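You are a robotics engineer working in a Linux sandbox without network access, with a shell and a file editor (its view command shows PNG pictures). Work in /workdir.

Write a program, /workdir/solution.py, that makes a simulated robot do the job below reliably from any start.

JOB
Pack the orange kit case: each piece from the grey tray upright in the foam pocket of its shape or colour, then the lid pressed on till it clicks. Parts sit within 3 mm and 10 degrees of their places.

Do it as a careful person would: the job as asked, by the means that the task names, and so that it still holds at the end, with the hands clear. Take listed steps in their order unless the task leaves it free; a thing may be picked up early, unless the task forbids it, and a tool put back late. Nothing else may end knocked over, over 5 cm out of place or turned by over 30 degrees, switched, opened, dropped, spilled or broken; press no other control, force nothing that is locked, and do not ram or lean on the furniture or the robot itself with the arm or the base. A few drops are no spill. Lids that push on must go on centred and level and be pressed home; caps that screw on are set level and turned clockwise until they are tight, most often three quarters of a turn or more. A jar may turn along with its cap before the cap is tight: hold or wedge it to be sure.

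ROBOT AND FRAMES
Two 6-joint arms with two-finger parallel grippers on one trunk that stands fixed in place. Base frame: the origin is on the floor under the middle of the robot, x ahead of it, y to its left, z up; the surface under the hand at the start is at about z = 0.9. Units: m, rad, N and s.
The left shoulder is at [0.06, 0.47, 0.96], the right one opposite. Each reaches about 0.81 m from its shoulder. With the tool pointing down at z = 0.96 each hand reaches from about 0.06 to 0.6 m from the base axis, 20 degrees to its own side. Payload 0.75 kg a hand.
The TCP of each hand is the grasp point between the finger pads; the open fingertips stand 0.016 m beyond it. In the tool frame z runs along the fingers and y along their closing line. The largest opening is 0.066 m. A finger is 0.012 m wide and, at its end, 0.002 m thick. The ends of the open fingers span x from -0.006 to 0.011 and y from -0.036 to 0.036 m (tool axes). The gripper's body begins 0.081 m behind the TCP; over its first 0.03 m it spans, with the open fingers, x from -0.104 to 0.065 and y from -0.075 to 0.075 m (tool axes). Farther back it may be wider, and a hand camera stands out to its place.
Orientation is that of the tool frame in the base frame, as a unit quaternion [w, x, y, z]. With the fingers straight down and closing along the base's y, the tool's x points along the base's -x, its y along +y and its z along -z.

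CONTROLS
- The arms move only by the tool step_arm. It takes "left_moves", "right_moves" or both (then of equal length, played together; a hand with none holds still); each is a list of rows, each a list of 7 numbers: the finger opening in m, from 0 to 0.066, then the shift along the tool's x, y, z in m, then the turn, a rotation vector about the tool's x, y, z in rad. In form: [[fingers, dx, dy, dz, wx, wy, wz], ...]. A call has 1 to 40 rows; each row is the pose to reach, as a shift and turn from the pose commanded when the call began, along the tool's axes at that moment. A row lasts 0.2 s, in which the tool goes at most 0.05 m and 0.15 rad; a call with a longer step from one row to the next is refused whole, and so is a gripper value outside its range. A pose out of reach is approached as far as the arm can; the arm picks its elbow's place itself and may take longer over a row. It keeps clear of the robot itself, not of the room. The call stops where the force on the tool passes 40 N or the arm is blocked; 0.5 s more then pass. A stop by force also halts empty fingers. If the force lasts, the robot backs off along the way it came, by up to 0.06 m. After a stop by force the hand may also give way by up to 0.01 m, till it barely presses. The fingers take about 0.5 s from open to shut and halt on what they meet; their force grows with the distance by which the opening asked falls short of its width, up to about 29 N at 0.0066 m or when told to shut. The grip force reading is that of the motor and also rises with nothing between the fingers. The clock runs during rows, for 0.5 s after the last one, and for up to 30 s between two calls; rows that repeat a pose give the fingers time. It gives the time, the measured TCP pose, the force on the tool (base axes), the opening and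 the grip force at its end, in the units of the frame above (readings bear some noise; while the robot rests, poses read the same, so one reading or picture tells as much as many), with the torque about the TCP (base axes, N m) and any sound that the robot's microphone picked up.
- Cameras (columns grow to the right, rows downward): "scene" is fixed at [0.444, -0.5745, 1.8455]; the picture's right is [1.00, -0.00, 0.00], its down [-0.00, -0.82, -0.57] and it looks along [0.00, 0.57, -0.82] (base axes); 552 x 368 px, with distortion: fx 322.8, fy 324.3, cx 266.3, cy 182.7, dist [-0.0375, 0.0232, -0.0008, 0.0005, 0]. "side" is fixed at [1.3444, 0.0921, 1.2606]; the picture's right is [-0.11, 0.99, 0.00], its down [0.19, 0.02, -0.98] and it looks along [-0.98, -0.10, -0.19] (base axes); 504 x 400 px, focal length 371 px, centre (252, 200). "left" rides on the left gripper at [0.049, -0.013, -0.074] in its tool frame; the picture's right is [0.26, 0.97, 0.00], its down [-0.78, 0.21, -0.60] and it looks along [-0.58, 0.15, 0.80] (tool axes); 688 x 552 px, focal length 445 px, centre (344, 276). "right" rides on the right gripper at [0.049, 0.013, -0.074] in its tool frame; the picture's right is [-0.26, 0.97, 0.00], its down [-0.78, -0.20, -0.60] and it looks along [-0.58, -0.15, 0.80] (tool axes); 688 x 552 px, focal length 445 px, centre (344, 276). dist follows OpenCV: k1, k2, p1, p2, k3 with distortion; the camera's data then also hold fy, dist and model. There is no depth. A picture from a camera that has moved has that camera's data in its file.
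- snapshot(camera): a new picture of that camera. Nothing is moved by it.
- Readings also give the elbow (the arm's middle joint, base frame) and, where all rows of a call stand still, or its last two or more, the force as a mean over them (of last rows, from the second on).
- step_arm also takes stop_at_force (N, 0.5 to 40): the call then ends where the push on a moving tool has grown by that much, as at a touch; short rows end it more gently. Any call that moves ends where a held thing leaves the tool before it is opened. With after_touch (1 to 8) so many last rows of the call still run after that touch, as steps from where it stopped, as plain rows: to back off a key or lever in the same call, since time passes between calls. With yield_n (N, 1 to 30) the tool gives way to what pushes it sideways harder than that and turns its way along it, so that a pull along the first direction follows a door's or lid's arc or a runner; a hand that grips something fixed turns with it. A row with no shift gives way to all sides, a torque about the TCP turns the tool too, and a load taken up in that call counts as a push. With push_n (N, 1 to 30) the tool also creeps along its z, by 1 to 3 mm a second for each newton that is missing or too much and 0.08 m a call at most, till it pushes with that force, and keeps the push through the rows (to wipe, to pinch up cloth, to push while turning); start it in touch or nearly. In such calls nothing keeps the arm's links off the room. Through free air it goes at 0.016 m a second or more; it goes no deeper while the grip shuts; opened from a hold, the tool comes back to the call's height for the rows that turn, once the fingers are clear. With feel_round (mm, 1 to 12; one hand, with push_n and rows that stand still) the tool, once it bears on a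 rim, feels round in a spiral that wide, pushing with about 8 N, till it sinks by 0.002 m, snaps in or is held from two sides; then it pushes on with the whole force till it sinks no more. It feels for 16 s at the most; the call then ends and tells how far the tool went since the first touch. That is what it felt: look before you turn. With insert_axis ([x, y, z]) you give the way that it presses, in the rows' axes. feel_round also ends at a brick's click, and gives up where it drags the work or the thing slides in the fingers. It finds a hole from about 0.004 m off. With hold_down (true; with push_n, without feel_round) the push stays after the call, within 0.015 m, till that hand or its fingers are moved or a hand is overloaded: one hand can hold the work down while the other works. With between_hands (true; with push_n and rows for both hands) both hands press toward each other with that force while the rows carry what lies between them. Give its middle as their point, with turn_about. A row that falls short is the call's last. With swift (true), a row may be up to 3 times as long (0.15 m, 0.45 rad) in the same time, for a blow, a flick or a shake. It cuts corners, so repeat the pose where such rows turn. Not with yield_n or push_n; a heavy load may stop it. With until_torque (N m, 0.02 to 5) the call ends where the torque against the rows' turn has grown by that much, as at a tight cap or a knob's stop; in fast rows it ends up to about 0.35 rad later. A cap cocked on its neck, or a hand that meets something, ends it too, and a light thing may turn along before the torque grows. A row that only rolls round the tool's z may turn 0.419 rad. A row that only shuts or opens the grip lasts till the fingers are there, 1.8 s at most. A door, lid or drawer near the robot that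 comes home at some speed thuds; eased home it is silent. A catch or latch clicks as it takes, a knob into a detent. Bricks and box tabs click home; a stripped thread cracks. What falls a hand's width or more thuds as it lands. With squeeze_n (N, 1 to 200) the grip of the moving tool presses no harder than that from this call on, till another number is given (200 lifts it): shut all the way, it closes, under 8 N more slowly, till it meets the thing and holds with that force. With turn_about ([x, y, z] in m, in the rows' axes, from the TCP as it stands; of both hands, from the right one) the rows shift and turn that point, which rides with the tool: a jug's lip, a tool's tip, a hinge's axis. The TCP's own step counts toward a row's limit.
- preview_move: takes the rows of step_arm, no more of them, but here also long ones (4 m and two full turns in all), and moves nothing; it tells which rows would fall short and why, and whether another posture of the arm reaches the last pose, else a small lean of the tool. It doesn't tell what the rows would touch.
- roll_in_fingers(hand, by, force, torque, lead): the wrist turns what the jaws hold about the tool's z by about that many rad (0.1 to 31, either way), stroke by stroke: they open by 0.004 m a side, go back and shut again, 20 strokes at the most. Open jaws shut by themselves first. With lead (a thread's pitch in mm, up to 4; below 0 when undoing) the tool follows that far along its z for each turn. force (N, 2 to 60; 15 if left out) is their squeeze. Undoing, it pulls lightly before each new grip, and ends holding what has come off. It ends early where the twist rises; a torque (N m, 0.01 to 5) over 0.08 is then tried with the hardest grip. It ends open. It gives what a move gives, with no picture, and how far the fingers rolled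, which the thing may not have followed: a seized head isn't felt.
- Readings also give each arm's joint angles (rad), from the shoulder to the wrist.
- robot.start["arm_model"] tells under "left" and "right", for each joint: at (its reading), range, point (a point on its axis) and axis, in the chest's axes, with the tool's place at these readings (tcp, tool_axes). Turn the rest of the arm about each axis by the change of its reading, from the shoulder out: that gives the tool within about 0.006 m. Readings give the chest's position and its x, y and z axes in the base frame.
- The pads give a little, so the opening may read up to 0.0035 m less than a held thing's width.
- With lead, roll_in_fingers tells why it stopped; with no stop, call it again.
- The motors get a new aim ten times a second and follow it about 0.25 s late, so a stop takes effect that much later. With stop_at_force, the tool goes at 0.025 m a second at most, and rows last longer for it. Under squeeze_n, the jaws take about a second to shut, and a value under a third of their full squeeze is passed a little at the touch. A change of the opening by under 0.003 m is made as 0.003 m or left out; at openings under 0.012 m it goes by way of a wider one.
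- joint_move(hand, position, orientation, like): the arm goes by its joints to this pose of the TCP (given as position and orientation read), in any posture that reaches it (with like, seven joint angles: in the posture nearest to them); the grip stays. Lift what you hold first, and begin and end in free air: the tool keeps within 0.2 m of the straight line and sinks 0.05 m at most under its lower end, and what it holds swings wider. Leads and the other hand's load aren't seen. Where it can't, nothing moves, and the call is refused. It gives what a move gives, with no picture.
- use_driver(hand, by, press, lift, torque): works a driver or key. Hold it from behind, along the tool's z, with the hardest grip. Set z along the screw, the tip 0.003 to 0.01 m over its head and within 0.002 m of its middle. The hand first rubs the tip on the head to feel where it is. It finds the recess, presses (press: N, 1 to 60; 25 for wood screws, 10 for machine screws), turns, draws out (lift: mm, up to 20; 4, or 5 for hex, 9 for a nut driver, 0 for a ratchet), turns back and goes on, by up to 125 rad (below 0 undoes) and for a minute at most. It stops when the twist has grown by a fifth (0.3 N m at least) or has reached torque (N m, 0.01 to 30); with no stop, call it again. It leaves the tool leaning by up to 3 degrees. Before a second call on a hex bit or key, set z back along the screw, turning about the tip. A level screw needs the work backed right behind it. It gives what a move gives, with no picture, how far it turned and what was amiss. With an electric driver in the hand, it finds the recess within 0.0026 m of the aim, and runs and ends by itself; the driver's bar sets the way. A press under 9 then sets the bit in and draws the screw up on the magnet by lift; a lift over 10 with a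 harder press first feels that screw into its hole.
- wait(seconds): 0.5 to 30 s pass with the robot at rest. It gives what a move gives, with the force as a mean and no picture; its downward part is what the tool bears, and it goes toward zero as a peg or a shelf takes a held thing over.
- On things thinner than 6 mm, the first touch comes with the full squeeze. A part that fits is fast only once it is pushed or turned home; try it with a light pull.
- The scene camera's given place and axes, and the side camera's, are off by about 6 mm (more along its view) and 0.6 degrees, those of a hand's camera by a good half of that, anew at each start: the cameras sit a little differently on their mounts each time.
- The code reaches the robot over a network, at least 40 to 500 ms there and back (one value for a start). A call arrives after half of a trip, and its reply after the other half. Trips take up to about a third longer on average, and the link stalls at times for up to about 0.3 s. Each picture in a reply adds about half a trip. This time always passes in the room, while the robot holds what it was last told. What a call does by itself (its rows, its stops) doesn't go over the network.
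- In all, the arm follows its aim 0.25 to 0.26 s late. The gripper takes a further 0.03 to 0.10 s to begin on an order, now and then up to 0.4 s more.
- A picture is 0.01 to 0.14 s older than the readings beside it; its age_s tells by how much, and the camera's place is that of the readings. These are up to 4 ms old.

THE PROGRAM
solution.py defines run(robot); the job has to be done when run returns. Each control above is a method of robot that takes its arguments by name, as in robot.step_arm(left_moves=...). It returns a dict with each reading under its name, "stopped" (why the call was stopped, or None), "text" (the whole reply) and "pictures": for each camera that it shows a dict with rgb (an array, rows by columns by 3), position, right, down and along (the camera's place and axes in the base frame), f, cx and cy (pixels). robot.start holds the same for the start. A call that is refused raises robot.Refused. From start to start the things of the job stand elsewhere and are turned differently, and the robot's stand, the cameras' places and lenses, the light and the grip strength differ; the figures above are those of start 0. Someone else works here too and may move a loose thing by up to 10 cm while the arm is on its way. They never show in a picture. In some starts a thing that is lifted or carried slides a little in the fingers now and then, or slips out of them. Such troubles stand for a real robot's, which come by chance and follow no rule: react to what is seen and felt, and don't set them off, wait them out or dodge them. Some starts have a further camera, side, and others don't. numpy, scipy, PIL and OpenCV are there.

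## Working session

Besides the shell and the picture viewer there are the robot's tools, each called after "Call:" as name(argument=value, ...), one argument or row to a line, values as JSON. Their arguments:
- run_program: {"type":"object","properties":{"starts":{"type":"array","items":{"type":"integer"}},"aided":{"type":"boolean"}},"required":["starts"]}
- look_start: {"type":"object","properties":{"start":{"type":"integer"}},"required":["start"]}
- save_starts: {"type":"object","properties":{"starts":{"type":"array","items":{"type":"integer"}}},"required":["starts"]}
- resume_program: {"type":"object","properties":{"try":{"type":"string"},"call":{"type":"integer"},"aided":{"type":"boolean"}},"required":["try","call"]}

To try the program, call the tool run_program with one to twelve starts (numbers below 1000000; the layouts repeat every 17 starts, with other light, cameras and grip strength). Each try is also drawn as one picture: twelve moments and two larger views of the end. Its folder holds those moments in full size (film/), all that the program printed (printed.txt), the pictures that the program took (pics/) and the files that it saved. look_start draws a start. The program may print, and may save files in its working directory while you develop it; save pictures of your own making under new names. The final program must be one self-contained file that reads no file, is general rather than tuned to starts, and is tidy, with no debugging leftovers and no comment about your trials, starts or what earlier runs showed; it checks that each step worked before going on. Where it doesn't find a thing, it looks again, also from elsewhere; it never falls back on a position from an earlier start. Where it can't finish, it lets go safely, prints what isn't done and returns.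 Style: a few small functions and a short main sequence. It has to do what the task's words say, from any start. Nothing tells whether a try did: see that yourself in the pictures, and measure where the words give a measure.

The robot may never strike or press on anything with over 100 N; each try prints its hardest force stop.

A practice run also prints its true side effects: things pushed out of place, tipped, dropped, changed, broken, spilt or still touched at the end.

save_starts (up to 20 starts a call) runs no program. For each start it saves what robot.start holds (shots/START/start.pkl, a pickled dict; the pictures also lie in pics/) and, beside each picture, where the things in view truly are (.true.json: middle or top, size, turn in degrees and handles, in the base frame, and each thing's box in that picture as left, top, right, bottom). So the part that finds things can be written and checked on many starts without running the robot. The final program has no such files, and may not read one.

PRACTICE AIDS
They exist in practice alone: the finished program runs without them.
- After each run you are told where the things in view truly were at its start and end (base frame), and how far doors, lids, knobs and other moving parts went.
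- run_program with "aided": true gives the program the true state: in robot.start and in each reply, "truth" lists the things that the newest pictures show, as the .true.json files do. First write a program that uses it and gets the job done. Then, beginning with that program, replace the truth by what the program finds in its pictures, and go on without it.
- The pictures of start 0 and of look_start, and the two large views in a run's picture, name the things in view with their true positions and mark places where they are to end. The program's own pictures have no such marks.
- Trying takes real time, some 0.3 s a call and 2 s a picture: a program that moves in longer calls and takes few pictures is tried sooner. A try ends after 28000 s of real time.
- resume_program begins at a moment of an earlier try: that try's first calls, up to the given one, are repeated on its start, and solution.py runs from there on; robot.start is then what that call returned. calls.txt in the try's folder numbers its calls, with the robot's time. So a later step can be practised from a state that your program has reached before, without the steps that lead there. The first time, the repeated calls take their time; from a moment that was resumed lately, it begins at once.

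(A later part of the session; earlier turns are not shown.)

```bash
cd /workdir; cat src/arm.py src/calib.py
```

```text
from find import *
# ---------------------------------------------------------------- the arms

SHOULDERS = {"left": np.array([0.06, 0.47, 0.96]), "right": np.array([0.06, -0.47, 0.96])}
UPPER_ARM, CRANK, FOREARM, HAND = np.hypot(0.06, 0.3), np.arctan2(0.06, 0.3), 0.3, 0.1997
JOINT_LOW = np.array([-2.2, -1.5, 0.42, -2.2, 0.3, -2.95])
JOINT_HIGH = np.array([2.2, 1.19, 2.8, 2.2, 2.05, 2.95])
OPEN, FINGERTIP = 0.066, np.array([0.003, 0, 0.016])
CLEAR = TABLE + 0.09


def forward(q):
    """The tool's pose from the shoulder at these six joint angles."""
    upper = rz(q[0]) @ ry(q[1])
    fore = upper @ ry(q[2] - np.pi / 2)
    R = fore @ rx(q[3]) @ ry(q[4]) @ rx(q[5]) @ ry(np.pi / 2)
    return pose(R, upper @ [0.06, 0, 0.3] + FOREARM * fore[:, 0] + HAND * R[:, 2])


def inverse(T):
    """The joint angles for one or many poses from the shoulder; the elbow is straight where they are too far."""
    wrist = T[..., :3, 3] - HAND * T[..., :3, 2]
    swing, out = np.arctan2(wrist[..., 1], wrist[..., 0]), norm(wrist[..., :2], axis=-1)
    bend = np.arccos(np.clip(((wrist ** 2).sum(-1) - UPPER_ARM ** 2 - FOREARM ** 2) / (2 * UPPER_ARM * FOREARM), -1, 1))
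    lift = np.arctan2(out, wrist[..., 2]) - np.arctan2(FOREARM * np.sin(bend), UPPER_ARM + FOREARM * np.cos(bend))
    fore = Rotation.from_euler("ZY", np.c_[np.ravel(swing), np.ravel(lift + bend - np.pi / 2)])
    M = fore.inv().as_matrix().reshape(T[..., :3, :3].shape) @ T[..., :3, :3] @ ry(-np.pi / 2)
    return np.stack([swing, lift - CRANK, bend + CRANK, np.arctan2(M[..., 1, 0], -M[..., 2, 0]),
                     np.arccos(np.clip(M[..., 0, 0], -1, 1)), np.arctan2(M[..., 0, 1], M[..., 0, 2])], -1)


def slack(q):
    return np.minimum(q - JOINT_LOW, JOINT_HIGH - q).min(-1)


def pointing(yaw, tilt, roll=0):
    """The tool's axes with the fingers down, then tilted away toward the yaw (all in degrees)."""
    return rz(yaw * DEG) @ ry(-tilt * DEG) @ np.diag([-1.0, 1, -1]) @ rz(roll * DEG)


def between(A, B, stride, swing):
    """Poses from A to B on a straight line, no farther apart than a stride and a swing."""
    shift, rotation = (B - A)[:3, 3], turn_of(inv(A) @ B)
    count = int(max(norm(shift) / stride, norm(rotation) / swing)) + 1
    return [pose(A[:3, :3] @ turn(rotation * s), A[:3, 3] + shift * s) for s in np.linspace(0, 1, count + 1)]


def finger_section(opening, side, z):
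    """The four corners of a finger (mm) at a place along the tool's z."""
    stations = [-81, -50, -42, -36, -30, 16]
    x0, x1, thick = (np.interp(z, stations, x) for x in
                     ([-19, -15, -13.5, -12.3, -11.1, -1.7], [28, 30, 27, 20, 18.4, 8.3], [36, 30, 30, 21, 18.8, 0.8]))
    y0, y1 = sorted([side * opening / 2 / MM, side * (opening / 2 / MM + thick)])
    return np.array([[x1, y1, z], [x0, y1, z], [x0, y0, z], [x1, y0, z]])


def gripper_points(opening):
    """Points on the gripper's outside, in the tool's frame; the fingertips come first."""
    sections = [finger_section(opening, side, z) for z in (16, 8, 0, -8, -16, -24, -33, -42, -54, -68) for side in (1, -1)]
    fingers = sections + [(corners[:2] + corners[:1:-1]) / 2 for corners in sections[8:]]
    rail = [(x, y, z) for x in (-25, 30) for y in range(-75, 76, 25) for z in (-81, -111)]
    ends = [(x, y, z) for x, z in ((50, -66), (65, -78), (65, -105), (-55, -81), (-80, -83), (-104, -98), (-104, -130))
            for y in (-26, -9, 9, 26)]
    wrist = [(x, y, z) for x in (-35, 35) for y in (-35, 35) for z in (-150, -200)]
    return np.vstack(fingers + [rail, ends, wrist]) * MM


def finger_shape(opening):
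    shape = Shape([Solid("black", finger_section(opening, s, -30), finger_section(opening, s, 16)) for s in (1, -1)], 1)
    shape.edges = shape.edges[shape.edges[:, 2] > -29 * MM]
    return shape


class Arm:
    """One arm. It takes and gives true poses, and makes up for its joints' errors, sag and friction."""

    def __init__(self, robot, side):
        self.robot, self.side, self.shoulder = robot, side, SHOULDERS[side]
        self.errors = np.zeros(15)  # joint offsets, the shoulder's shift, the camera's twist on its mount
        self.sag, self.friction = np.array([0, 15, 10, 0, 3, 0]) * 1e-3, np.array([5, 12, 12, 4, 6, 5]) * 1e-3
        self.opening, self.held, self.load = OPEN, None, np.zeros((0, 3))
        self.note(robot.start, lost=True)
        self.mount = inv(shifted(forward(self.q), self.shoulder)) @ View(robot.start["pictures"][side]).T
        self.home = pose(pointing(0, 0), self.shoulder + [0.22, 0, 0.17])

    def note(self, reply, lost=False):
        w, x, y, z = reply[self.side + "_orientation"]
        self.q = inverse(pose(Rotation.from_quat([x, y, z, w]).as_matrix(), reply[self.side + "_position"] - self.shoulder))
        self.width, self.force = reply[self.side + "_gripper_width"], np.array(reply[self.side + "_ft_force"])
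        self.reply = reply
        if lost or reply.get("stopped"):
            self.aim, self.lost = forward(self.q - self.sag), True

    def tool_at(self, q):
        return shifted(forward(q + self.errors[:6]), self.shoulder + self.errors[6:9])

    def joints_for(self, T):
        return inverse(shifted(T, -self.shoulder - self.errors[6:9])) - self.errors[:6]

    @property
    def tool(self):
        return self.tool_at(self.q)

    @property
    def camera(self):
        """The camera's true pose in the tool's frame."""
        return twisted(self.mount, self.errors[9:], FINGERTIP)

    def snapshot(self):
        view = View(self.robot.snapshot(camera=self.side)["pictures"][self.side])
        self.q = view.q = inverse(shifted(view.T @ inv(self.mount), -self.shoulder))
        view.T = self.camera
        for side in (1, -1):
            for ends in ((16, -36), (-38, -68)):
                view.cover(np.vstack([finger_section(self.width, side, z) for z in ends]) * MM, 9)
        view.T = self.tool @ self.camera
        return view

    def play(self, aims, **options):
        """Command these poses one after the other; False if the robot stopped short."""
        aims = [T for A, B in zip([self.aim] + aims, aims) for T in between(A, B, 0.045, 0.14)[1:]]
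        while aims:
            steps = [inv(self.aim) @ T for T in aims[:40]]
            count = next((k for k, D in enumerate(steps) if norm(turn_of(D)) > 2.8), len(steps))
            rows = [[float(x) for x in (self.opening, *D[:3, 3], *turn_of(D))] for D in steps[:count]]
            self.aim, aims = aims[count - 1], aims[count:]
            self.note(self.robot.step_arm(**{self.side + "_moves": rows}, **options))
            if self.reply["stopped"]:
                return False
        return True

    def drive(self, legs, free=True, **options):
        """Follow legs of joint angles, leading each moving joint by its friction; learn from the miss in free air."""
        aims = []
        for leg in legs:
            for k, q in enumerate(leg):
                change = leg[min(k + 3, len(leg) - 1)] - leg[max(k - 3, 0)]
                way = np.sign(change) * (abs(change) > 0.0012)
                aims.append(forward(q - self.sag + way * self.friction))
            aims.append(aims[-1])
        before = self.q
        done = self.play(aims, **options)
        if done and free:
            miss = np.clip(q - self.q, -0.03, 0.03)
            stuck = (way != 0) & (abs(self.q - before) < 0.0008)
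            miss = np.where(stuck, way * np.maximum(abs(miss), 0.004), miss)
            self.sag -= miss * [0.6, 0.7, 0.7, 0.3, 0.4, 0.3]
            self.friction = np.clip(self.friction + 0.1 * way * miss, 0.003, 0.025)
        return done

    def leg(self, A, B, stride=0.03):
        return self.joints_for(np.array(between(A, B, stride, 0.1)))

    def move(self, T, stride=0.02, **options):
        """Go to a pose on a straight line."""
        return self.drive([self.leg(self.tool, T, stride)], **options)

    def miss(self, T, point=FINGERTIP):
        """How far the arm is from a pose, at one or more points of the tool; a degree counts as half a millimetre."""
        return max(norm(apply(self.tool, point) - apply(T, point), axis=-1).max(), norm(turn_of(inv(T) @ self.tool)) / DEG * 0.5 * MM)

    def settle(self, T, within, point=FINGERTIP, tries=5):
        for _ in range(tries):
            if self.miss(T, point) < within or not self.move(T):
                break
        return self.miss(T, point) < 2 * within

    def lowest(self, T):
        return (np.vstack([gripper_points(self.opening), self.load]) @ T[..., 2, :3].T).min(0) + T[..., 2, 3]

    def raised(self, T):
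        """The pose lifted clear of all things, and drawn in as far as that needs."""
        T = shifted(T, UP * max(CLEAR - self.lowest(T), 0))
        while self.joints_for(T)[2] < JOINT_LOW[2]:
            T = shifted(T, 0.004 * unit((self.shoulder - T[:3, 3]) * [1, 1, 0]))
        return T

    def find_aim(self):
        """Make the commanded pose a known one again, after a stop or a call that chose its own way."""
        x, y, z, w = Rotation.from_matrix(self.aim[:3, :3]).as_quat().tolist()
        like = np.insert(inverse(self.aim) * ([-1, 1, 1, -1, 1, -1] if self.side == "left" else 1), 2, 0)
        self.note(self.robot.joint_move(hand=self.side, position=(self.aim[:3, 3] + self.shoulder).tolist(),
                                        orientation=[w, x, y, z], like=like.tolist()))
        self.lost = False

    def travel(self, T):
        """Go to a pose by way of free air: up, over and down."""
        if self.lost:
            self.move(self.raised(shifted(self.tool, 0.01 * UP)), free=False)
            self.find_aim()
        start, end = self.raised(self.tool), self.raised(T)
        a, b = self.joints_for(start), self.joints_for(end)
        count = int(max(norm(turn_of(inv(start) @ end)) / 0.12, abs(b - a)[:3].max() / 0.06, norm(b - a) / 0.16)) + 2
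        over = self.joints_for(np.array([self.raised(self.tool_at(q)) for q in np.linspace(a, b, count)]))
        up, down = self.leg(self.tool, start, 0.025), self.leg(end, T, 0.025)
        return self.drive([leg for leg in (up, over, down) if leg is over or norm(leg[-1] - leg[0]) > 0.004])

    def grip(self, opening):
        self.opening, self.held, self.load = min(opening, OPEN), None, np.zeros((0, 3))
        self.play([self.aim])

    def hold(self, thing, held):
        """Note that a thing has this pose in the tool's frame."""
        self.held, self.load, thing.T = held, apply(held, thing.kind.shape.corners), self.tool @ held

    def viewpoints(self, target, distance, floor=CLEAR):
        """Tool poses in reach, with their joint angles, at which the camera has the target between the fingers."""
        bearing = np.arctan2(*(target - self.shoulder)[1::-1]) / DEG
        place = apply(self.camera, distance * unit(np.array([0, -0.26, 1])))
        poses = np.array([pose(R, target - R @ place) for R in (
            pointing(bearing + yaw, tilt, roll) for yaw in (-60, -30, 0, 30, 60) for tilt in (-25, -10, 5, 20, 35, 50)
            for roll in (-150, -100, -60, -25, 0, 25, 60, 100, 150))])
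        q, steepness = self.joints_for(poses), unit(poses[:, :3, :3] @ (self.camera[:3, 3] - place))[:, 2]
        good = (slack(q) > 0.04) & (self.lowest(poses) > floor) & (steepness > 0.55)
        return poses[good], q[good]
from arm import *
# ---------------------------------------------------------------- calibration

ERROR_SPREAD = np.array([0.03] * 6 + [0.005] * 3 + [0.006] * 3 + [0.003] * 3)


def finger_shift(arm, views):
    """How far the camera sits off its mount, from where it sees the open fingers."""
    brightest = np.sort([view.picture["rgb"] for view in views], axis=0)[-1]
    view = View({**views[0].picture, "rgb": brightest}).placed(arm.mount)
    matches = [fit([view], finger_shape(OPEN), pose(p=[0, 0, z]), [1e-4] * 3 + [0.004] * 3, reach=44)
               for z in (-0.008, -0.004, 0, 0.004, 0.008)]
    return -max(matches, key=lambda m: m.quality).T[:3, 3]


def solve_errors(arm, sights, case, case_spread, shift=None):
    """Set the arm's errors, and give the case's pose, so that all sights of the case agree; also their scatter."""
    middle, spread = np.zeros(15), ERROR_SPREAD.copy()
    if shift is not None:
        middle[12:], spread[12:] = shift, 0.6 * MM

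    def misses(x):
        arm.errors = middle + x[:15] * spread
        at = twisted(case, np.array([0, 0, 4 * x[15], x[16], x[17], 0]) * case_spread, case[:3, 3])
        return at, np.ravel([weight @ twist_between(at, arm.tool_at(q) @ arm.camera @ seen, at[:3, 3])
                             for q, seen, weight in sights])

    at, left = misses(least_squares(lambda x: np.r_[misses(x)[1], x], np.zeros(18)).x)
    return at, np.sqrt(np.mean(left ** 2))


def sight_case(view, case, sure):
    """The case in a view from an arm whose errors are not yet known."""
    loose = [0.04] * 3 + [0.01] * 3
    match = fit([view], CASE.shape, case, loose, reach=20 if sure else 60, pivot=view.T[:3, 3])
    if match.quality < 0.55:
        match = max([match] + spot(view, CASE), key=lambda m: m.quality)
    return fit([view], CASE.shape, match.T, loose, reach=12)


def calibrate(arm, case, case_spread):
    """Look at the case in very different postures and work out the arm's errors. Gives the case's pose, or None."""
    poses, joints = (np.concatenate(x) for x in zip(*(
        arm.viewpoints(apply(case, CASE.shape.centre), distance, CLEAR + 0.04) for distance in (0.24, 0.32))))
    chosen = [norm(joints - np.median(joints, axis=0), axis=1).argmin()]
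    while len(chosen) < 6:
        chosen.append(norm((joints[:, None] - joints[chosen]) * [3, 2, 2, 1, 2, 0.7], axis=2).min(1).argmax())
    sights, views, at = [], [], case
    while chosen:
        chosen.sort(key=lambda k: -norm(joints[k] - arm.q))
        arm.travel(poses[chosen.pop()])
        views.append(view := arm.snapshot())
        match = sight_case(view, at, len(sights) > 2)
        if match.quality > 0.55 and match.count > 120:
            scatter = inv(match.information) + np.diag([0.0007] * 3 + [0.0002] * 3) ** 2
            sights.append((view.q, inv(view.T) @ match.T, np.linalg.cholesky(inv(scatter)).T))
            at, _ = solve_errors(arm, sights, case, case_spread)
    if len(sights) < 4:
        return None
    at, scatter = solve_errors(arm, sights, case, case_spread, finger_shift(arm, views))
    print("DBG calibrate", arm.side, len(sights), round(scatter, 2), arm.errors[:6] / DEG, arm.errors[6:9] / MM, arm.errors[9:12] / DEG, arm.errors[12:] / MM, finger_shift(arm, views) / MM, at[:2, 3] / MM)
    return at if scatter < 2.5 else None
```

```bash
cd /workdir; cat src/plan.py src/bench.py
```

```text
from calib import *
# ---------------------------------------------------------------- planning

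Grasp = namedtuple("Grasp", "T width cost")
Hop = namedtuple("Hop", "arm pick place width last cost")
PLAY = 0.007


def grasps(kind):
    """The ways to hold a kind of thing: the tool's pose in its frame, the width between the pads, a cost."""
    found = []
    for yaw, width, place in kind.grips:
        for slant in range(-135, 136, 5) if kind is not LID else range(-20, 70, 5):
            for depth in (0.004, 0.011):
                R = pointing(yaw, slant)
                cost = 0.2 * (slant < 0) + 1.0 * (depth > 0.005) + abs(place[0]) / 15
                found.append(Grasp(pose(R, np.array(place) * MM - R @ [FINGERTIP[0], 0, depth]), width * MM, cost))
    return found


def clearance(points, obstacles):
    """The distance from each point to the nearest obstacle, up to 2 cm."""
    gap = np.full(points.shape[:-1], 0.02)
    for shape, T in obstacles:
        near = norm(points - apply(T, shape.centre), axis=-1) < shape.radius + 0.02
        gap[near] = np.minimum(gap[near], shape.distance(apply(inv(T), points[near])))
    return gap


def room_for(tools, opening, kind, T, obstacles, frontier):
    """The room to spare round the gripper at each tool pose; beyond the frontier, unknown things may stand."""
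    local = gripper_points(opening)
    points = np.einsum("nij,kj->nki", tools[:, :3, :3], local) + tools[:, None, :3, 3]
    tips = local[:, 2] > 0
    floor = np.where(tips, apply(T, kind.shape.corners)[:, 2].min(), TABLE + 0.01)
    unknown = (points[..., 0] > max(frontier, T[0, 3] + 0.05)) | (abs(points[..., 1]) > max(0.55, abs(T[1, 3]) + 0.05))
    gap = np.minimum(points[..., 2] - np.where(unknown, TABLE + 0.07, floor), clearance(points, obstacles))
    gap = np.minimum(gap, clearance(points, [(kind.shape, T)]) + np.where(local[:, 2] > -0.025, 0.005, 0.002))
    return (gap - np.where(tips, 0.002, 0.006)).min(1)


def reach_costs(arm, kind, T, lift, obstacles, frontier, leeway):
    """For each grasp of a thing at pose T: what it costs this arm at best, and the tool's pose then."""
    choices = grasps(kind)
    turns = np.array([pose(rz(2 * np.pi * k / kind.folds)) for k in range(kind.folds)])
    tools = (T @ turns)[:, None] @ np.array([g.T for g in choices])
    q = arm.joints_for(tools)
    spare = np.minimum(slack(q), slack(arm.joints_for(shifted(tools, lift * UP))))
    cost = 0.06 / (abs(spare) + 0.04) + 0.15 * q[..., 3] ** 2 + 0.05 * q[..., 5] ** 2 + (tools[..., 2, 1] / 0.2) ** 2
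    tilt = np.arccos(np.clip(-tools[..., 2, 2], -1, 1)) / (45 * DEG)
    cost += 0.5 * tilt ** 2 + 0.6 * tilt ** 4
    cost[(spare < 0) | (tools[..., 2, 2] > -0.3) | (abs(tools[..., 2, 1]) > 0.3)] = np.inf
    for width in {g.width for g in choices}:
        test = np.isfinite(cost) & [g.width == width for g in choices]
        room = room_for(tools[test], min(width + 2 * PLAY, OPEN), kind, T, obstacles, frontier) + leeway
        cost[test] += np.where(room > 0, 0.008 / (abs(room) + 0.002), np.inf)
    best = cost.argmin(0), np.arange(len(choices))
    return cost[best] + [g.cost / 2 for g in choices], tools[best]


def plan(arms, kind, start, goals, stops, obstacles, frontier, leeway=0):
    """The first hop of the cheapest way from start to a goal, setting the thing down at stops where that helps."""
    states, choices = [start] + goals + stops, grasps(kind)
    lifts = [0.04] + [0.055 if kind is not LID else 0.04] * len(goals) + [0.03] * len(stops)
    costs, tools = zip(*(reach_costs(arm, kind, T, lift, obstacles, frontier, leeway)
                         for T, lift in zip(states, lifts) for arm in arms))
    costs = np.reshape(costs, (len(states), -1))
    hops = (costs[:, None] + costs).min(2) + 3
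    np.fill_diagonal(hops, np.inf)
    to_go = np.array([np.inf] + [0] * len(goals) + [np.inf] * len(stops))
    for _ in range(2):
        to_go = np.minimum(to_go, (hops + to_go).min(1))
    to = (hops[0] + to_go).argmin()
    if np.isinf(total := hops[0, to] + to_go[to]):
        return None
    arm, grasp = divmod((costs[0] + costs[to]).argmin(), len(choices))
    pick, place = tools[arm][grasp], tools[to * len(arms) + arm][grasp]
    return Hop(arms[arm], pick, place @ inv(pick) @ start, choices[grasp].width, to <= len(goals), total)
from plan import *
# ---------------------------------------------------------------- keeping track of things

GOOD = 0.42
LOOSE = [0.05, 0.05, 0.1, 0.006, 0.006, 0.003]


class Thing:
    """A thing of the kit: its seat in the case, its pose (None while not found), the last view that showed it."""

    def __init__(self, kind, x=0, y=0, z=0):
        self.kind, self.seat = kind, pose(p=np.array([x, y, z]) * MM)
        self.T, self.view, self.near = None, None, np.array([0.45, 0.3, TABLE])
        self.packed, self.setbacks = False, 0

    @property
    def centre(self):
        return apply(self.T, self.kind.shape.centre)

    @property
    def may_be_reversed(self):
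        return self.kind is BATTERY and lean_of(self.T) > 45 * DEG


def tidy_pose(kind, T):
    """A round thing's pose, spun about its axis so that its y is level."""
    if kind.folds < 24:
        return T
    across = unit(np.cross(UP, T[:3, 2])) if lean_of(T) > 1e-3 else np.array([0, 1.0, 0])
    across = unit(across - T[:3, 2] * (across @ T[:3, 2]))
    return pose(np.c_[np.cross(across, T[:3, 2]), across, T[:3, 2]], T[:3, 3])


class Bench:
    """The robot's arms and what they know of the things on the table."""

    def __init__(self, robot):
        self.robot, self.arms, self.active = robot, [Arm(robot, side) for side in SHOULDERS], None
        self.case, self.lid = Thing(CASE), Thing(LID, z=LID_SEAT)
        self.case.near, self.lid.near = np.array([0.5, -0.05, TABLE]), np.array([0.48, -0.33, TABLE])
        self.pieces = [Thing(*pocket, POCKET_FLOOR) for pocket in POCKETS]

    def others(self, *things):
        return [(t.kind.shape, t.T) for t in [self.case, self.lid] + self.pieces if t not in things and t.T is not None]

    def place_case(self, T):
        """Note where the case stands; what is packed goes with it."""
        was, self.case.T = self.case.T, levelled(T, TABLE)
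        for piece in self.pieces:
            if piece.packed:
                piece.T = self.case.T @ inv(was) @ piece.T

    def see_case(self, views, load=None):
        """The case's pose as the hands' views show it; None if it is not near where it was."""
        spread, others = [0.005, 0.005, 0.03, 0.01, 0.01, 0.002], self.others(self.case, load)
        for reach in (12, 60)[:3 - len(views)]:
            match = fit(views, CASE.shape, self.case.T, spread, others, reach)
            last = fit(views[-1:], CASE.shape, match.T, [1e-4] * 6, others)
            print("DBG case", round(match.quality, 2), match.count, round(last.quality, 2), last.count, twist_between(self.case.T, match.T, self.case.T[:3, 3]) / ([DEG] * 3 + [MM] * 3))
            if match.quality > 0.47 and match.count > 100 and (last.quality > 0.3 or last.count < 50):
                self.place_case(match.T)
                return match.T
        return None

    def find_case(self):
        """Search for the case after it has been moved; it is taken to be where it was if it can't be found."""
        was, packed = self.case.T, [(piece, piece.T) for piece in self.pieces if piece.packed]
        for thing in [self.case] + [piece for piece, _ in packed]:
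            thing.T = thing.view = None
        self.case.near = was[:3, 3]
        found = self.locate(self.case)
        now, self.case.T = self.case.T, was
        for piece, T in packed:
            piece.T = T
        self.place_case(now if found else was)
        return found

    def use(self, arm):
        """Send the other arm home before this one moves."""
        if self.active not in (None, arm):
            self.active.travel(self.active.home)
        self.active = arm

    def look(self, target, distance, arms=None, about=None, unlike=None, toward=None):
        """A picture of a target from the best viewpoint, unlike an earlier view if one is given; None if none is in reach."""
        best = np.inf, None, None
        for arm in arms or self.arms:
            poses, q = arm.viewpoints(target, distance)
            eyes = (poses @ arm.camera)[:, :3, 3]
            rays = unit(eyes - target)
            cost = 0.15 * norm(q - arm.q, axis=1) + 2 * abs(rays[:, 2] - 0.88) + 0.4 * (arm is not self.active)
            if toward is not None:
                cost += 0.6 * norm(q - toward, axis=1)
            if about and about.may_be_reversed:
                cost -= 5 * abs(rays @ about.T[:3, 2])
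            for shape, T in self.others(about) if about in self.pieces else ():
                cost += 0.3 * shape.hides(apply(inv(T), target - 0.01 * UP), apply(inv(T), eyes), 0.004) * (shape.radius < 0.1)
            if unlike is not None:
                cost += step(rays @ unit(unlike.T[:3, 3] - target), np.cos(0.6), 1)
            if len(cost) and cost.min() < best[0]:
                best = cost.min(), arm, poses[cost.argmin()]
        if (arm := best[1]) is None:
            return self.look(target, distance + 0.05, arms, about, unlike, toward) if distance < 0.4 else None
        self.use(arm)
        if arm.held is None:
            arm.opening = OPEN
        arm.travel(best[2])
        return arm.snapshot()

    def spot(self, thing, view):
        """The best match of a thing in a view that is not some other thing already known; None if there is none."""
        others, kind = self.others(thing), thing.kind
        for upright in (True, False) if kind.rests else (True,):
            for match in spot(view, kind, others, upright):
                taken = clearance(apply(match.T, kind.shape.centre)[None], others)[0] < 0.004
                if match.quality > GOOD and match.count > 70 and not taken:
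                    return match
        return None

    def search(self, near, things):
        """Look over the table, outward from a place, until these things are found."""
        places = np.array([(x, y, TABLE + 0.02) for x in np.arange(0.28, 0.73, 0.04) for y in np.arange(-0.56, 0.57, 0.04)])
        looks, view = np.zeros(len(places)), None
        for _ in range(30):
            missing = [thing for thing in things if thing.T is None]
            if not missing:
                return True
            target = places[(norm(places - near, axis=1) + 0.2 * looks).argmin()]
            looks += norm(places - target, axis=1) < 0.05
            if (view := self.look(target, 0.32, unlike=view)) is None:
                continue
            looks += np.all([view.is_free(view.pixels(places + [0.025 * x, 0.025 * y, 0.02 * x * y]))
                             for x in (-1, 1) for y in (-1, 1)], axis=0) & (norm(places - target, axis=1) < 0.2)
            for thing in missing:
                if match := self.spot(thing, view):
                    thing.T, thing.view = match.T, view
                    print("DBG found", thing.kind.name, thing.centre / MM, round(lean_of(thing.T) / DEG), round(match.quality, 2), match.count)
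        return False

    def refine(self, thing, view, match):
        """Take over a match in a new view. True if the thing's last view agrees, which makes its pose exact."""
        shape, others, views = thing.kind.shape, self.others(thing), [thing.view, view]
        thing.T, thing.view = match.T, view
        if views[0] is None or (both := fit(views, shape, match.T, LOOSE, others, 8)).quality < max(0.8 * match.quality, 0.38):
            return False
        if lean_of(both.T) < 3 * DEG:
            both = fit(views, shape, levelled(both.T), [1e-4, 1e-4] + LOOSE[2:], others)
        thing.T = tidy_pose(thing.kind, both.T)
        return True

    def review(self, view, but):
        """Check the loose pieces that a view should show, and forget those that are not there any more."""
        for piece in self.pieces:
            if piece is not but and piece.T is not None and not piece.packed:
                match = fit([view], piece.kind.shape, piece.T, LOOSE, self.others(piece), 10)
                if match.count > 120 and match.quality > GOOD:
                    self.refine(piece, view, match)
                elif match.count > 120 and match.quality < 0.25:
                    print("DBG gone", piece.kind.name, round(match.quality, 2), match.count)
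                    piece.T = piece.view = None

    def locate(self, thing):
        """Look at a thing until two views agree on its pose; search for it if it is not where it was."""
        righted = False
        for _ in range(7):
            if thing.T is None and not self.search(thing.near, [thing]):
                return False
            thing.near = thing.centre
            view = self.look(thing.near, 0.14 + thing.kind.shape.radius, about=thing, unlike=thing.view)
            match = view and fit([view], thing.kind.shape, thing.T, LOOSE, self.others(thing), 20)
            if view and match.quality < GOOD + 0.05 and (other := self.spot(thing, view)):
                match, righted = other, False
            if not match or match.quality < 0.3:
                print("DBG not there", thing.kind.name)
                thing.T = thing.view = None
                continue
            exact = self.refine(thing, view, match)
            print("DBG locate", thing.kind.name, round(match.quality, 2), match.count, exact, thing.centre / MM, (lean_of(thing.T) / DEG).round(1))
            self.review(view, thing)
            if thing.may_be_reversed and (T := lettered_end_up(view, thing.T)) is not None:
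                thing.T, righted = T, True
            if exact and (righted or not thing.may_be_reversed):
                return True
        return False
```

```bash
cd /workdir; cat src/handle.py src/task.py; cat solution.py; cat dev/harness.py dev/util.py dev/u4.py dev/u9.py; ls runs
```

```text
from bench import *
# ---------------------------------------------------------------- picking up and setting down

PINCH = np.array([0.003, 0, 0.005])


def see_load(arm, thing, view):
    """Note how the thing sits between the fingers in a view, and mask it there. False if it is gone."""
    if arm.width < 0.008:
        print("DBG lost", thing.kind.name)
        arm.grip(OPEN)
        thing.T = thing.view = None
        return False
    match = fit([view.placed(arm.camera)], thing.kind.shape, arm.held, [0.01, 0.08, 0.02, 0.004, 0.001, 0.004],
                reach=24, pivot=PINCH)
    print("DBG held", thing.kind.name, round(match.quality, 2), match.count, twist_between(arm.held, match.T, PINCH) / ([DEG] * 3 + [MM] * 3))
    arm.hold(thing, match.T)
    view.cover(apply(thing.T, thing.kind.shape.corners), 4)
    return True


def pick(bench, thing, hop):
    """Take a thing and lift it. False if it is not where it was, or the fingers did not get it."""
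    arm, grasp, shape = hop.arm, inv(thing.T) @ hop.pick, thing.kind.shape
    bench.use(arm)
    arm.opening = min(hop.width + 2 * PLAY, OPEN)
    arm.travel(shifted(hop.pick, 0.04 * UP))
    match = fit([arm.snapshot()], shape, thing.T, [0.005, 0.005, 0.02, 0.004, 0.004, 0.002], bench.others(thing), 24)
    print("DBG approach", round(match.quality, 2), match.count, twist_between(thing.T, match.T, thing.centre) / ([DEG] * 3 + [MM] * 3))
    if match.quality < 0.3:
        thing.T = thing.view = None
        return False
    target = match.T @ grasp
    arm.settle(shifted(target, 0.032 * UP), 2.5 * MM)
    arm.move(target, 0.01, free=False)
    print("DBG pick miss", (apply(arm.tool, FINGERTIP) - apply(target, FINGERTIP)) / MM)
    if arm.miss(target) < 7 * MM and arm.force[2] < 10 and arm.settle(target, 2 * MM, tries=3):
        held = inv(arm.tool) @ match.T
        arm.grip(0)
        print("DBG grip", arm.width, hop.width, arm.reply[arm.side + "_grip_force"], (apply(arm.tool, FINGERTIP) - apply(target, FINGERTIP)) / MM)
        if -0.005 < arm.width - hop.width < 0.004:
            arm.hold(thing, shifted(held, (inv(grasp) - held)[:3, 3] * [0, 1, 0]))
            arm.move(arm.raised(arm.tool), 0.015)
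            return see_load(arm, thing, arm.snapshot())
    release(arm, thing, max(hop.width, arm.width * (arm.opening == 0)))
    return False


def release(arm, thing, width):
    """Open the fingers a little and lift them off."""
    arm.grip(width + 2 * PLAY)
    arm.move(arm.raised(shifted(arm.tool, 0.02 * UP)), 0.012, free=False)
    thing.view = None


def set_down(arm, thing, place):
    """Put the held thing down on the table. False if it was lost on the way."""
    arm.travel(shifted(place, 0.015 * UP) @ inv(arm.held))
    if not see_load(arm, thing, arm.snapshot()):
        return False
    arm.settle(shifted(place, 0.008 * UP) @ inv(arm.held), 2 * MM, arm.held[:3, 3])
    arm.move(shifted(place, -0.002 * UP) @ inv(arm.held), 0.004, free=False)
    thing.T = arm.tool @ arm.held
    print("DBG set down", (thing.T - place)[:3, 3] / MM)
    release(arm, thing, arm.width)
    return True


def feel_round(arm):
    """Press down lightly and feel round for the way in."""
    rows, down = [[0.0] * 7] * 5, (arm.aim[:3, :3].T @ -UP).tolist()
    arm.note(arm.robot.step_arm(**{arm.side + "_moves": rows}, push_n=10, feel_round=4, insert_axis=down), lost=True)


def bring_over(bench, thing, arm, place):
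    """Look at the case with the piece in hand and bring the piece over its place there. Gives the case as seen."""
    def hover():
        return bench.case.T @ levelled(place, (FOAM_TOP + 9) * MM) @ inv(arm.held)

    view = bench.look(apply(bench.case.T, place[:3, 3] * [0.8, 0.5, 2]), 0.21, [arm], toward=arm.joints_for(hover()))
    if not (view and see_load(arm, thing, view)):
        return None
    if bench.see_case([view], thing) is None:
        bench.find_case()
    elif slack(arm.joints_for(hover())) > -0.02:
        arm.travel(hover())
        if see_load(arm, thing, close := arm.snapshot()):
            return bench.see_case([view, close], thing)
    return None


def insert(bench, thing, arm, place):
    """Lower the held piece into its pocket (place: in the case's frame) and let go. False if it did not go in."""
    def tool_at(height):
        return case @ levelled(place, height * MM) @ inv(arm.held)

    def is_in(depth):
        print("DBG foot", (inv(case) @ arm.tool @ arm.held)[:3, 3] / MM - [*place[:2, 3] / MM, FOAM_TOP], turn_of(arm.tool @ inv(tool_at(0))) / DEG, arm.force)
        return (inv(case) @ arm.tool @ arm.held)[2, 3] < (FOAM_TOP - depth) * MM

    for attempt in range(5):
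        if arm.held is not None and (case := bring_over(bench, thing, arm, place)) is not None:
            arm.settle(tool_at(FOAM_TOP + 5), 1.2 * MM, arm.held[:3, 3]); is_in(0)
            arm.move(tool_at(FOAM_TOP - 9), 0.004, free=False)
            if not is_in(1.5) and attempt > 0:
                feel_round(arm)
            if is_in(1.5):
                arm.move(tool_at(POCKET_FLOOR + 3), 0.005, free=False)
            if is_in(6):
                release(arm, thing, arm.width)
                thing.T, thing.packed = bench.case.T @ levelled(place, POCKET_FLOOR * MM), True
                return True
    return False
from handle import *
# ---------------------------------------------------------------- packing

def prepare(bench):
    """Park the arms, find the case, calibrate both arms on it and map the bare table."""
    for arm in bench.arms:
        arm.travel(arm.home)
    for _ in range(3):
        scene = View(bench.robot.snapshot(camera="scene")["pictures"]["scene"])
        seen = bench.spot(bench.case, scene)
        bench.case.T = seen and seen.T
        case = levelled(bench.case.T, TABLE) if bench.search(bench.case.near, [bench.case]) else None
        for arm, spread in zip(bench.arms[::-1], (0.01, 0.0002)):
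            if case is not None:
                bench.use(arm)
                case = calibrate(arm, case, spread)
        if case is not None:
            bench.case.T, bench.case.view = case, None
            bench.bare = bare_table(scene.placed(case @ inv(seen.T) @ scene.T) if seen else scene, case)
            return True
    return False


def stops(bench, thing):
    """Poses in which a piece could rest on the bare table between the case and the robot."""
    (points, radius), kind, others = bench.bare, thing.kind, bench.others(thing)
    radius = np.minimum(radius, np.min([s.distance(apply(inv(T), points + 0.01 * UP)) for s, T in others], axis=0))
    found, ways = [], [kind.resting(STANDING, yaw * DEG, 0) for yaw in range(0, 360 // kind.folds, 15)]
    if lean_of(thing.T) > 45 * DEG:
        ways += [kind.resting(kind.rests[0], yaw * DEG, 0) for yaw in range(0, 360, 45)]
    for y in bench.case.T[1, 3] + np.array([-0.09, -0.02, 0.05, 0.12]):
        middle = points[(radius - 0.4 * abs(points[:, 1] - y)).argmax()]
        for T in ways:
            T = shifted(T, middle - apply(T, kind.shape.centre) * [1, 1, 0])
            nearest = norm(apply(T, kind.shape.corners[::3])[:, None, :2] - points[:, :2], axis=2).argmin(1)
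            if radius[nearest].min() > 0.012:
                found.append(T)
    return found


def next_hop(bench, thing):
    """The way to carry a piece next: into its pocket, or to a stop where it can be taken hold of anew."""
    route = bench.arms, thing.kind, thing.T, [bench.case.T @ shifted(thing.seat, 0.006 * UP)]
    room = bench.others(thing), bench.case.T[0, 3] + 0.08, min(thing.setbacks, 3) * 2.5 * MM
    hop = plan(*route, [], *room)
    return hop if hop and hop.cost < 9 else plan(*route, stops(bench, thing), *room)


def check_seats(bench, pieces):
    """Look from two sides whether these pieces stand on their pockets' floors; those that don't count as loose."""
    sights, view = [], None
    for _ in range(4):
        middle, distance = np.mean([p.centre for p in pieces], axis=0), 0.2 if len(pieces) == 1 else 0.27
        view = bench.look(middle, distance, about=pieces[0], unlike=view)
        if (seen := view and bench.see_case([view])) is None:
            sights = []
            bench.find_case()
        elif len(sights := sights + [(view, seen)]) == 2:
            break
    views = [view.placed(bench.case.T @ inv(seen) @ view.T) for view, seen in sights]
    for piece in pieces:
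        match = fit(views, piece.kind.shape, piece.T, [0.04, 0.04, 0.03, 0.001, 0.001, 0.005], bench.others(piece), 12)
        print("DBG seated", piece.kind.name, round(match.quality, 2), match.count, twist_between(piece.T, match.T, piece.T[:3, 3]) / ([DEG] * 3 + [MM] * 3))
        off = abs(match.T - piece.T)[:3, 3].max()
        if match.quality > 0.33 and off < (3 + min(piece.setbacks, 2)) * MM and lean_of(match.T) < 6 * DEG:
            continue
        if len(pieces) > 1:
            check_seats(bench, [piece])
        else:
            piece.near, piece.T, piece.packed, piece.setbacks = piece.centre, None, False, piece.setbacks + 1


def carry(bench, piece, hop):
    """Take a piece and put it where the hop says. False if that failed; if it would not go in, it is put back."""
    arm, origin, place = hop.arm, piece.T, inv(bench.case.T) @ hop.place
    G = inv(piece.T) @ hop.pick; print("DBG hop", piece.kind.name, arm.side, "slant", round(np.arctan2(-G[2, 0], -G[2, 2]) / DEG), hop.width, round(hop.cost, 1), hop.last, hop.place[:2, 3] / MM)
    if not pick(bench, piece, hop):
        return False
    if hop.last and insert(bench, piece, arm, place):
        check_seats(bench, [piece])
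        return True
    return arm.held is not None and set_down(arm, piece, origin if hop.last else hop.place) and not hop.last


def pack(bench):
    """Put each piece into its pocket; one that gives trouble waits till the others have had their turn."""
    for _ in range(36):
        if all(piece.packed for piece in bench.pieces):
            check_seats(bench, bench.pieces)
        loose = sorted((p for p in bench.pieces if not p.packed and p.setbacks < 7), key=lambda p: p.setbacks)
        if not loose:
            break
        if missing := [piece for piece in loose if piece.T is None]:
            bench.search(missing[0].near, missing)
        piece = loose[0]
        if not (bench.locate(piece) and (hop := next_hop(bench, piece)) and carry(bench, piece, hop)):
            piece.setbacks += 1
    return all(piece.packed for piece in bench.pieces)
import sys; sys.path.insert(0,'/workdir/dev')
from harness import *
from task import *
def txt(r): return [l[:300] for l in r['text'].split('\n') if not l.startswith(('left_','right_','chest','time','left j','right j'))]
def run(robot):
    robot=Rec(robot,400); t0=time.time(); b,place=restore(robot,'021_start0/ck_hover.pkl'); o,a=b.arms; lid=b.lid
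    try:
        a.note(robot.wait(seconds=.5))
        def off(): T=inv(b.case.T@levelled(place,0))@a.tool@a.held; print('off',T[:3,3]/MM,turn_of(T)/DEG,a.force,txt(a.reply))
        def obs(n,take=False):
            v=o.snapshot(); c=fit([v],CASE.shape,b.case.T,[.005,.005,.03,.01,.01,.002],[(LID.shape,a.tool@a.held)],12)
            l=fit([v],LID.shape,a.tool@a.held,[.03,.03,.03,.005,.005,.005],[],12); D=inv(c.T@levelled(place,0))@l.T
            print('OBS',round(c.quality,2),c.count,round(l.quality,2),l.count,D[:3,3]/MM,turn_of(D)/DEG,tr(robot,LID,lid.centre),tr(robot,CASE,lid.centre)); save(n,v,[(CASE.shape,c.T),(LID.shape,l.T)])
            if take: a.hold(lid,inv(a.tool)@b.case.T@inv(c.T)@l.T)
        T0=a.tool; a.snapshot(); print('reading vs picture',twist_between(T0,a.tool,T0[:3,3])/([DEG]*3+[MM]*3))
        obs('o0',True); off()
        corner=np.array([.115,.072,0]); rim=apply(a.held,corner*[[1,1,0],[1,-1,0],[-1,1,0],[-1,-1,0]])
        def at(out,h,tilt):
            R=turn(np.array([-3.5,2.5,0])*DEG*tilt); return b.case.T@levelled(place,h*MM)@pose(R,corner-R@corner+np.array([out,out,0])*MM)@inv(a.held)
        a.settle(at(2,34,1),1.5*MM,rim); print(a.miss(at(2,34,1),rim)/MM); off()
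        T0=a.tool; a.snapshot(); print('reading vs picture',twist_between(T0,a.tool,T0[:3,3])/([DEG]*3+[MM]*3))
        P=[a.tool,at(2,24,1),at(-2.5,24,1),at(-3,21,0)]
        for A,B in zip(P,P[1:]): a.drive([a.leg(A,B,.003)],free=False); off(); obs('o1')
        checkpoint(robot,'in',(b,place))
        np.set_printoptions(precision=3)
        for h in (10,0,-10,-20,-30):
            a.move(at(-3,h,0),.005,free=False); off(); print('dq',inverse(a.aim)-a.q,a.reply['right_torque'])
            if txt(a.reply): break
        np.set_printoptions(precision=1); obs('o2')
    except Exception: traceback.print_exc(file=sys.stdout)
    print(time.time()-t0)
from util import *
class Rec:
    """robot wrapper that logs calls and pictures"""
    def __init__(s,robot,budget=1500): s.r=robot; s.start=robot.start; s.Refused=robot.Refused; s.pics=[]; s.last=robot.start; s.n=0; s.end=time.time()+budget
    def __getattr__(s,name):
        f=getattr(s.r,name)
        def g(**kw):
            if time.time()>s.end: s.end+=1e5; raise TimeoutError('budget')
            r=f(**kw); s.n+=1
            if name=='snapshot': s.truth=r.get('truth')
            else:
                s.last=r
                if r.get('stopped'): print('STOP',s.n,name,r['stopped'])
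            return r
        return g
import copyreg,traceback,os
def _mk(picture,T,free,q):
    v=View(picture); v.T=T; v.free=free; v.q=q; return v
copyreg.pickle(View,lambda v:(_mk,(v.picture,v.T,v.free,getattr(v,'q',None))))
import things as _th
_K={k.name:k for k in vars(_th).values() if isinstance(k,Kind)}
def _kind(n): return _K[n]
copyreg.pickle(Kind,lambda k:(_kind,(k.name,)))
CUR=[None]
def _rec(): return CUR[0]
copyreg.pickle(Rec,lambda r:(_rec,()))
def checkpoint(robot,name,state):
    pickle.dump((robot.n,state),open(f'ck_{name}.pkl','wb')); print('CK',name,'call',robot.n,'t',robot.last['time_s'])
def restore(robot,path):
    CUR[0]=robot; robot.n,state=pickle.load(open('/workdir/runs/'+path,'rb')); return state
def tr(robot,kind,near):
    t=[t for t in robot.truth or [] if KINDS.get(t['name']) is kind]
    if not t: return None
    t=min(t,key=lambda t:norm(t['centre']-near)); return np.array(t['centre'])*1000,t['yaw'],t['tilt']
def save(name,view,items,scale=1): cv2.imwrite(f'{name}.png',draw(view,items,scale))
import sys; sys.path[:0]=['/workdir/src','/workdir']
from find import *
import pickle,glob,json,time
from mont import mont
np.set_printoptions(precision=1,suppress=True,linewidth=170)
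KINDS={'trial meter':METER,'spare battery pack':BATTERY,'sealant bottle':BOTTLE,'pipe union':UNION,'hot line transmitter':HOT,'cold line transmitter':COLD,'radio module':RADIO,'orange case lid':LID,'orange kit case':CASE}
def truth(s):
    out={}
    for f in glob.glob(f'/workdir/shots/{s}/pics/*.true.json'):
        d=json.load(open(f))
        for t in d if isinstance(d,list) else d['things']:
            if t['name'] in KINDS: out[t['name'],tuple(t['centre'])]=t
    return list(out.values())
def draw(view,items,scale=1):
    im=cv2.resize(np.ascontiguousarray(np.clip(view.blurred[1] if 'dist' in view.picture else view.picture['rgb'],0,255).astype(np.uint8)[...,::-1]),None,fx=scale,fy=scale,interpolation=cv2.INTER_CUBIC)
    for k,(sh,T) in enumerate(items):
        c=view.contour(sh,T,[it for j,it in enumerate(items) if j!=k])
        for p,cr in zip(c[1],c[4]): cv2.circle(im,tuple(np.round(((p+.5)*scale-.5)*16).astype(int).tolist()),12,(255,255,0) if cr else (255,0,255),-1,cv2.LINE_AA,4)
    return im
from harness import *
from plan import *
class R: pass
def tpose(t):
    k=KINDS[t['name']]
    if t['tilt']<30: return pose(rz(t['yaw']*DEG),[*t['centre'][:2],t['foot_top_z'][0]])
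    T=pose(rz(t['yaw']*DEG)@ry(t['tilt']*DEG)); return shifted(T,t['centre']-apply(T,k.shape.centre))
def desc(h,T0):
    if h is None: return 'NONE'
    G=inv(T0)@h.pick; sl=np.arctan2(-G[2,0],-G[2,2])/DEG
    return f'{h.arm.side[0]}{sl:.0f}'+('' if norm((G[:3,3]+G[:3,2]*.004+G[:3,0]*.003)[1:2])<1e-4 and norm((G[:3,3]+G[:3,2]*.004+G[:3,0]*.003)[:1])%.01<1e-4 else '*')
if __name__=='__main__':
  for s in [int(x) for x in sys.argv[1:]] or range(17):
    r=R(); r.start=pickle.load(open(f'../shots/{s}/start.pkl','rb')); arms=[Arm(r,h) for h in ('left','right')]
    th=[[KINDS[t['name']],tpose(t)] for t in truth(s)]
    if s==10: th.append([CASE,pose(rz(-90*DEG),[.515,.02,.9])])
    case=[t for t in th if t[0] is CASE][0][1]; todo=[t for t in th if t[0] is not CASE]; line=f'{s:2d} {case[:2,3]*1000} '; t0=time.time()
    for kind,x,y in POCKETS+[(LID,0,0)]:
        t=[t for t in todo if t[0] is kind][0]; todo=[u for u in todo if u is not t]; obs=[(k.shape,T) for k,T in th if T is not t[1]]
        goal=case@pose(p=np.array([x,y,16 if kind is not LID else 24])*MM); line+=f' {kind.name[:3]}:'
        for n in range(4):
            stops=[] if kind is LID else [shifted(kind.resting(STANDING,yaw*DEG,TABLE),[case[0,3]-.13,case[1,3]+dy,0]) for dy in (-.05,.05,.12) for yaw in ([0] if kind.folds==24 else range(0,360//kind.folds,15) if kind is not METER else (75,90,105))]
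            h=plan(arms,kind,t[1],[goal],stops,obs,case[0,3]+.08); line+=desc(h,t[1])
            if h is None: break
            t[1]=h.place
            if h.last: line+=f'({h.cost:.0f})'; break
            line+='>'
        t[1]=case@pose(p=np.array([x,y,6])*MM)
    print(line,f'{time.time()-t0:.0f}s')
from harness import *
from task import *
class R: pass
r=R(); b=restore(r,'016_start0/ck_packed.pkl')
def load(b,f):
    d=json.load(open(f[:-4]+'.json')); d['rgb']=cv2.imread(f)[...,::-1].copy(); a=b.arms['right' in f]
    class Q:
        def snapshot(s,camera): return dict(pictures={camera:d})
    a.robot=Q(); a.width=.066; return a.snapshot()
if __name__=='__main__':
  fs=sorted(glob.glob('../runs/016_start0/pics/*t.png'),key=lambda f:int(f.split('/')[-1].split('_')[0]))[-2:]
  ims=[]; p=b.pieces[2]; p.T=b.case.T@p.seat; p.packed=True
  for f in fs:
    v=load(b,f); seen=b.see_case([v]); v=v.placed(b.case.T@inv(seen)@v.T)
    m=fit([v],p.kind.shape,p.T,[.04,.04,.03,.001,.001,.005],b.others(p),12); print(m.quality,twist_between(p.T,m.T,p.T[:3,3])/([DEG]*3+[MM]*3))
    for T in (p.T,m.T):
        im=draw(v,[(p.kind.shape,T),(CASE.shape,b.case.T)],3); c=(v.pixels(p.centre)*3).astype(int); ims.append(im[max(c[1]-220,0):c[1]+220,c[0]-190:c[0]+190])
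  mont(ims,'../v/a.png',4,1)
002_start14
003_start0
004_start0
005_start0
006_start0
007_start10
007_start14
007_start16
007_start6
008_start10
009_start0
010_start0
011_start0
012_start0
013_start0
014_start0
015_start0
016_start0
017_start0
018_start0
019_start0
020_start0
021_start0
022_start0
```

```bash
cd /workdir; ls runs/022_start0 runs/022_start0/pics | head -40; tail -5 runs/022_start0/calls.txt | cut -c1-400; cat runs/022_start0/printed.txt | cut -c1-250 | head -30; cat runs/022_start0/pics/$(ls runs/022_start0/pics | grep json | tail -1); cat dev/u11.py dev/u10.py
```

```text
runs/022_start0:
calls.txt
ck_in.pkl
film
film.png
o0.png
o1.png
o2.png
pics
printed.txt
solution.py

runs/022_start0/pics:
092_left.json
092_left.png
094_right.json
094_right.png
095_left.json
095_left.png
102_right.json
102_right.png
104_left.json
104_left.png
107_left.json
107_left.png
109_left.json
109_left.png
116_left.json
116_left.png
88 159.6 s step_arm
89 162.2 s step_arm
90 165.1 s step_arm
91 168.5 s step_arm
92 168.6 s snapshot
reading vs picture [-0.1  0.1  0.1  0.3 -1.3 -1.2]
OBS 0.64 410 0.54 544 [-3.2 -0.6 36.4] [0.  0.3 0.6] (array([516.,  17., 972.]), 91.0, 0) (array([515.,  20., 915.]), -90.0, 0)
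off [-3.2 -0.6 36.4] [0.  0.3 0.6] [ 2.1  1.4 -2.3] []
3.3206669859627906
off [ 2.7  1.8 40.7] [-3.2  2.4  0. ] [ 4.7  4.4 -1.6] []
reading vs picture [-0.2  0.1  0.   0.4 -1.5 -1.1]
off [ 3.   3.6 34.1] [-3.3  2.4  0. ] [ 4.6  3.9 -0.9] []
OBS 0.75 185 0.44 519 [ 5.4  5.5 35.4] [-2.9  2.3  0.6] (array([510.,  23., 969.]), 90.0, 4) (array([515.,  20., 915.]), -90.0, 0)
off [ 0.8  4.7 33.7] [-2.7  2.5  0.3] [-4.  -1.4 -2.6] []
OBS 0.77 197 0.44 517 [ 6.   8.6 36.7] [-2.3  2.   1.4] (array([509.,  21., 968.]), 90.0, 4) (array([515.,  20., 915.]), -90.0, 0)
off [ 0.2  1.5 26.3] [ 0.  -0.1  0.2] [-4.4 -2.2 -0.3] []
OBS 0.75 277 0.46 535 [-0.7 -0.3 24.8] [-0.3  0.3 -0.2] (array([514.,  18., 961.]), 90.0, 0) (array([514.,  19., 915.]), -90.0, 0)
CK in call 86 t 155.4
off [ 2.393  0.092 26.145] [-0.481 -1.341  0.175] [ 0.1 -2.2  6.5] []
dq [-0.008 -0.008  0.003 -0.001 -0.009 -0.008] [-0.13, 0.19, 0.05]
off [ 3.517 -0.471 26.15 ] [-0.959 -2.309 -0.105] [-5.  -4.6  9.2] []
dq [-0.007  0.011 -0.008 -0.015 -0.    -0.003] [-0.04, 0.12, 0.13]
off [ 4.666 -1.719 26.079] [-1.868 -3.132 -0.227] [-3.1 -2.4 14.4] []
dq [-0.006  0.03  -0.018 -0.026  0.009  0.007] [-0.02, 0.25, 0.22]
off [ 7.026 -3.611 25.84 ] [-2.21  -3.844  0.154] [-6.7 -6.8 16.3] []
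dq [-0.004  0.026  0.007 -0.03  -0.006  0.001] [0.17, 0.17, -0.07]
off [ 9.174 -5.877 24.999] [-2.837 -4.673 -0.2  ] [-4.6 -5.7 21.1] ['heard: snap']
dq [ 0.     0.037  0.014 -0.036 -0.001  0.002] [0.01, 0.14, 0.21]
OBS 0.71 248 0.37 524 [ 3.7  0.8 24.7] [-0.3 -0.1 -0.3] (array([518.,  22., 960.]), 90.0, 0) (array([518.,  22., 915.]), -90.0, 0)
40.56663274765015
{"position": [0.3388, 0.1853, 1.1714], "right": [0.0402, 0.8058, -0.5907], "down": [0.6868, 0.4071, 0.6022], "along": [0.7257, -0.43, -0.5371], "f": 445.2, "cx": 344.0, "cy": 276.0, "age_s": 0.119}from u9 import *
b=restore(r,'009_start0/ck_cal.pkl')
fs=sorted(glob.glob('../runs/019_start0/pics/*t.png'),key=lambda f:int(f.split('/')[-1].split('_')[0]))
ims=[]
T=pose(rz(63*DEG),[.5462,-.2663,.9]); vs=[load(b,f) for f in fs[-4:]]
m=fit(vs[:2],LID.shape,T,LOOSE,[],20); print(m.T[:3,3]/MM,m.quality)
for v in (vs[1],vs[3]):
    ims.append(draw(v,[(LID.shape,m.T)],1))
    for reach in (0,12,24): 
        k=fit([v],LID.shape,m.T,[0.005, 0.005, 0.02, 0.004, 0.004, 0.002],[],reach); print(reach,k.quality,twist_between(m.T,k.T,m.T[:3,3])/([DEG]*3+[MM]*3))
mont(ims,'../v/a.png',2,1)
from u9 import *
b=restore(r,'018_start0/ck_packed.pkl')
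fs=sorted(glob.glob('../runs/018_start0/pics/*t.png'),key=lambda f:int(f.split('/')[-1].split('_')[0]))
p=b.pieces[1]; ims=[]
T=pose(rz(-90*DEG)@rx(90*DEG)); T=shifted(T,np.array([.5437,-.025,.9392])-apply(T,BATTERY.shape.centre))
for f in fs[-14:]:
    v=load(b,f); m=fit([v],BATTERY.shape,T,LOOSE,b.others(p),20); print(f[-13:],round(m.quality,2),m.count,end='; ')
    im=draw(v,[(BATTERY.shape,m.T)],1); ims.append(im)
mont(ims[-8:],'../v/a.png',4,.55)
```

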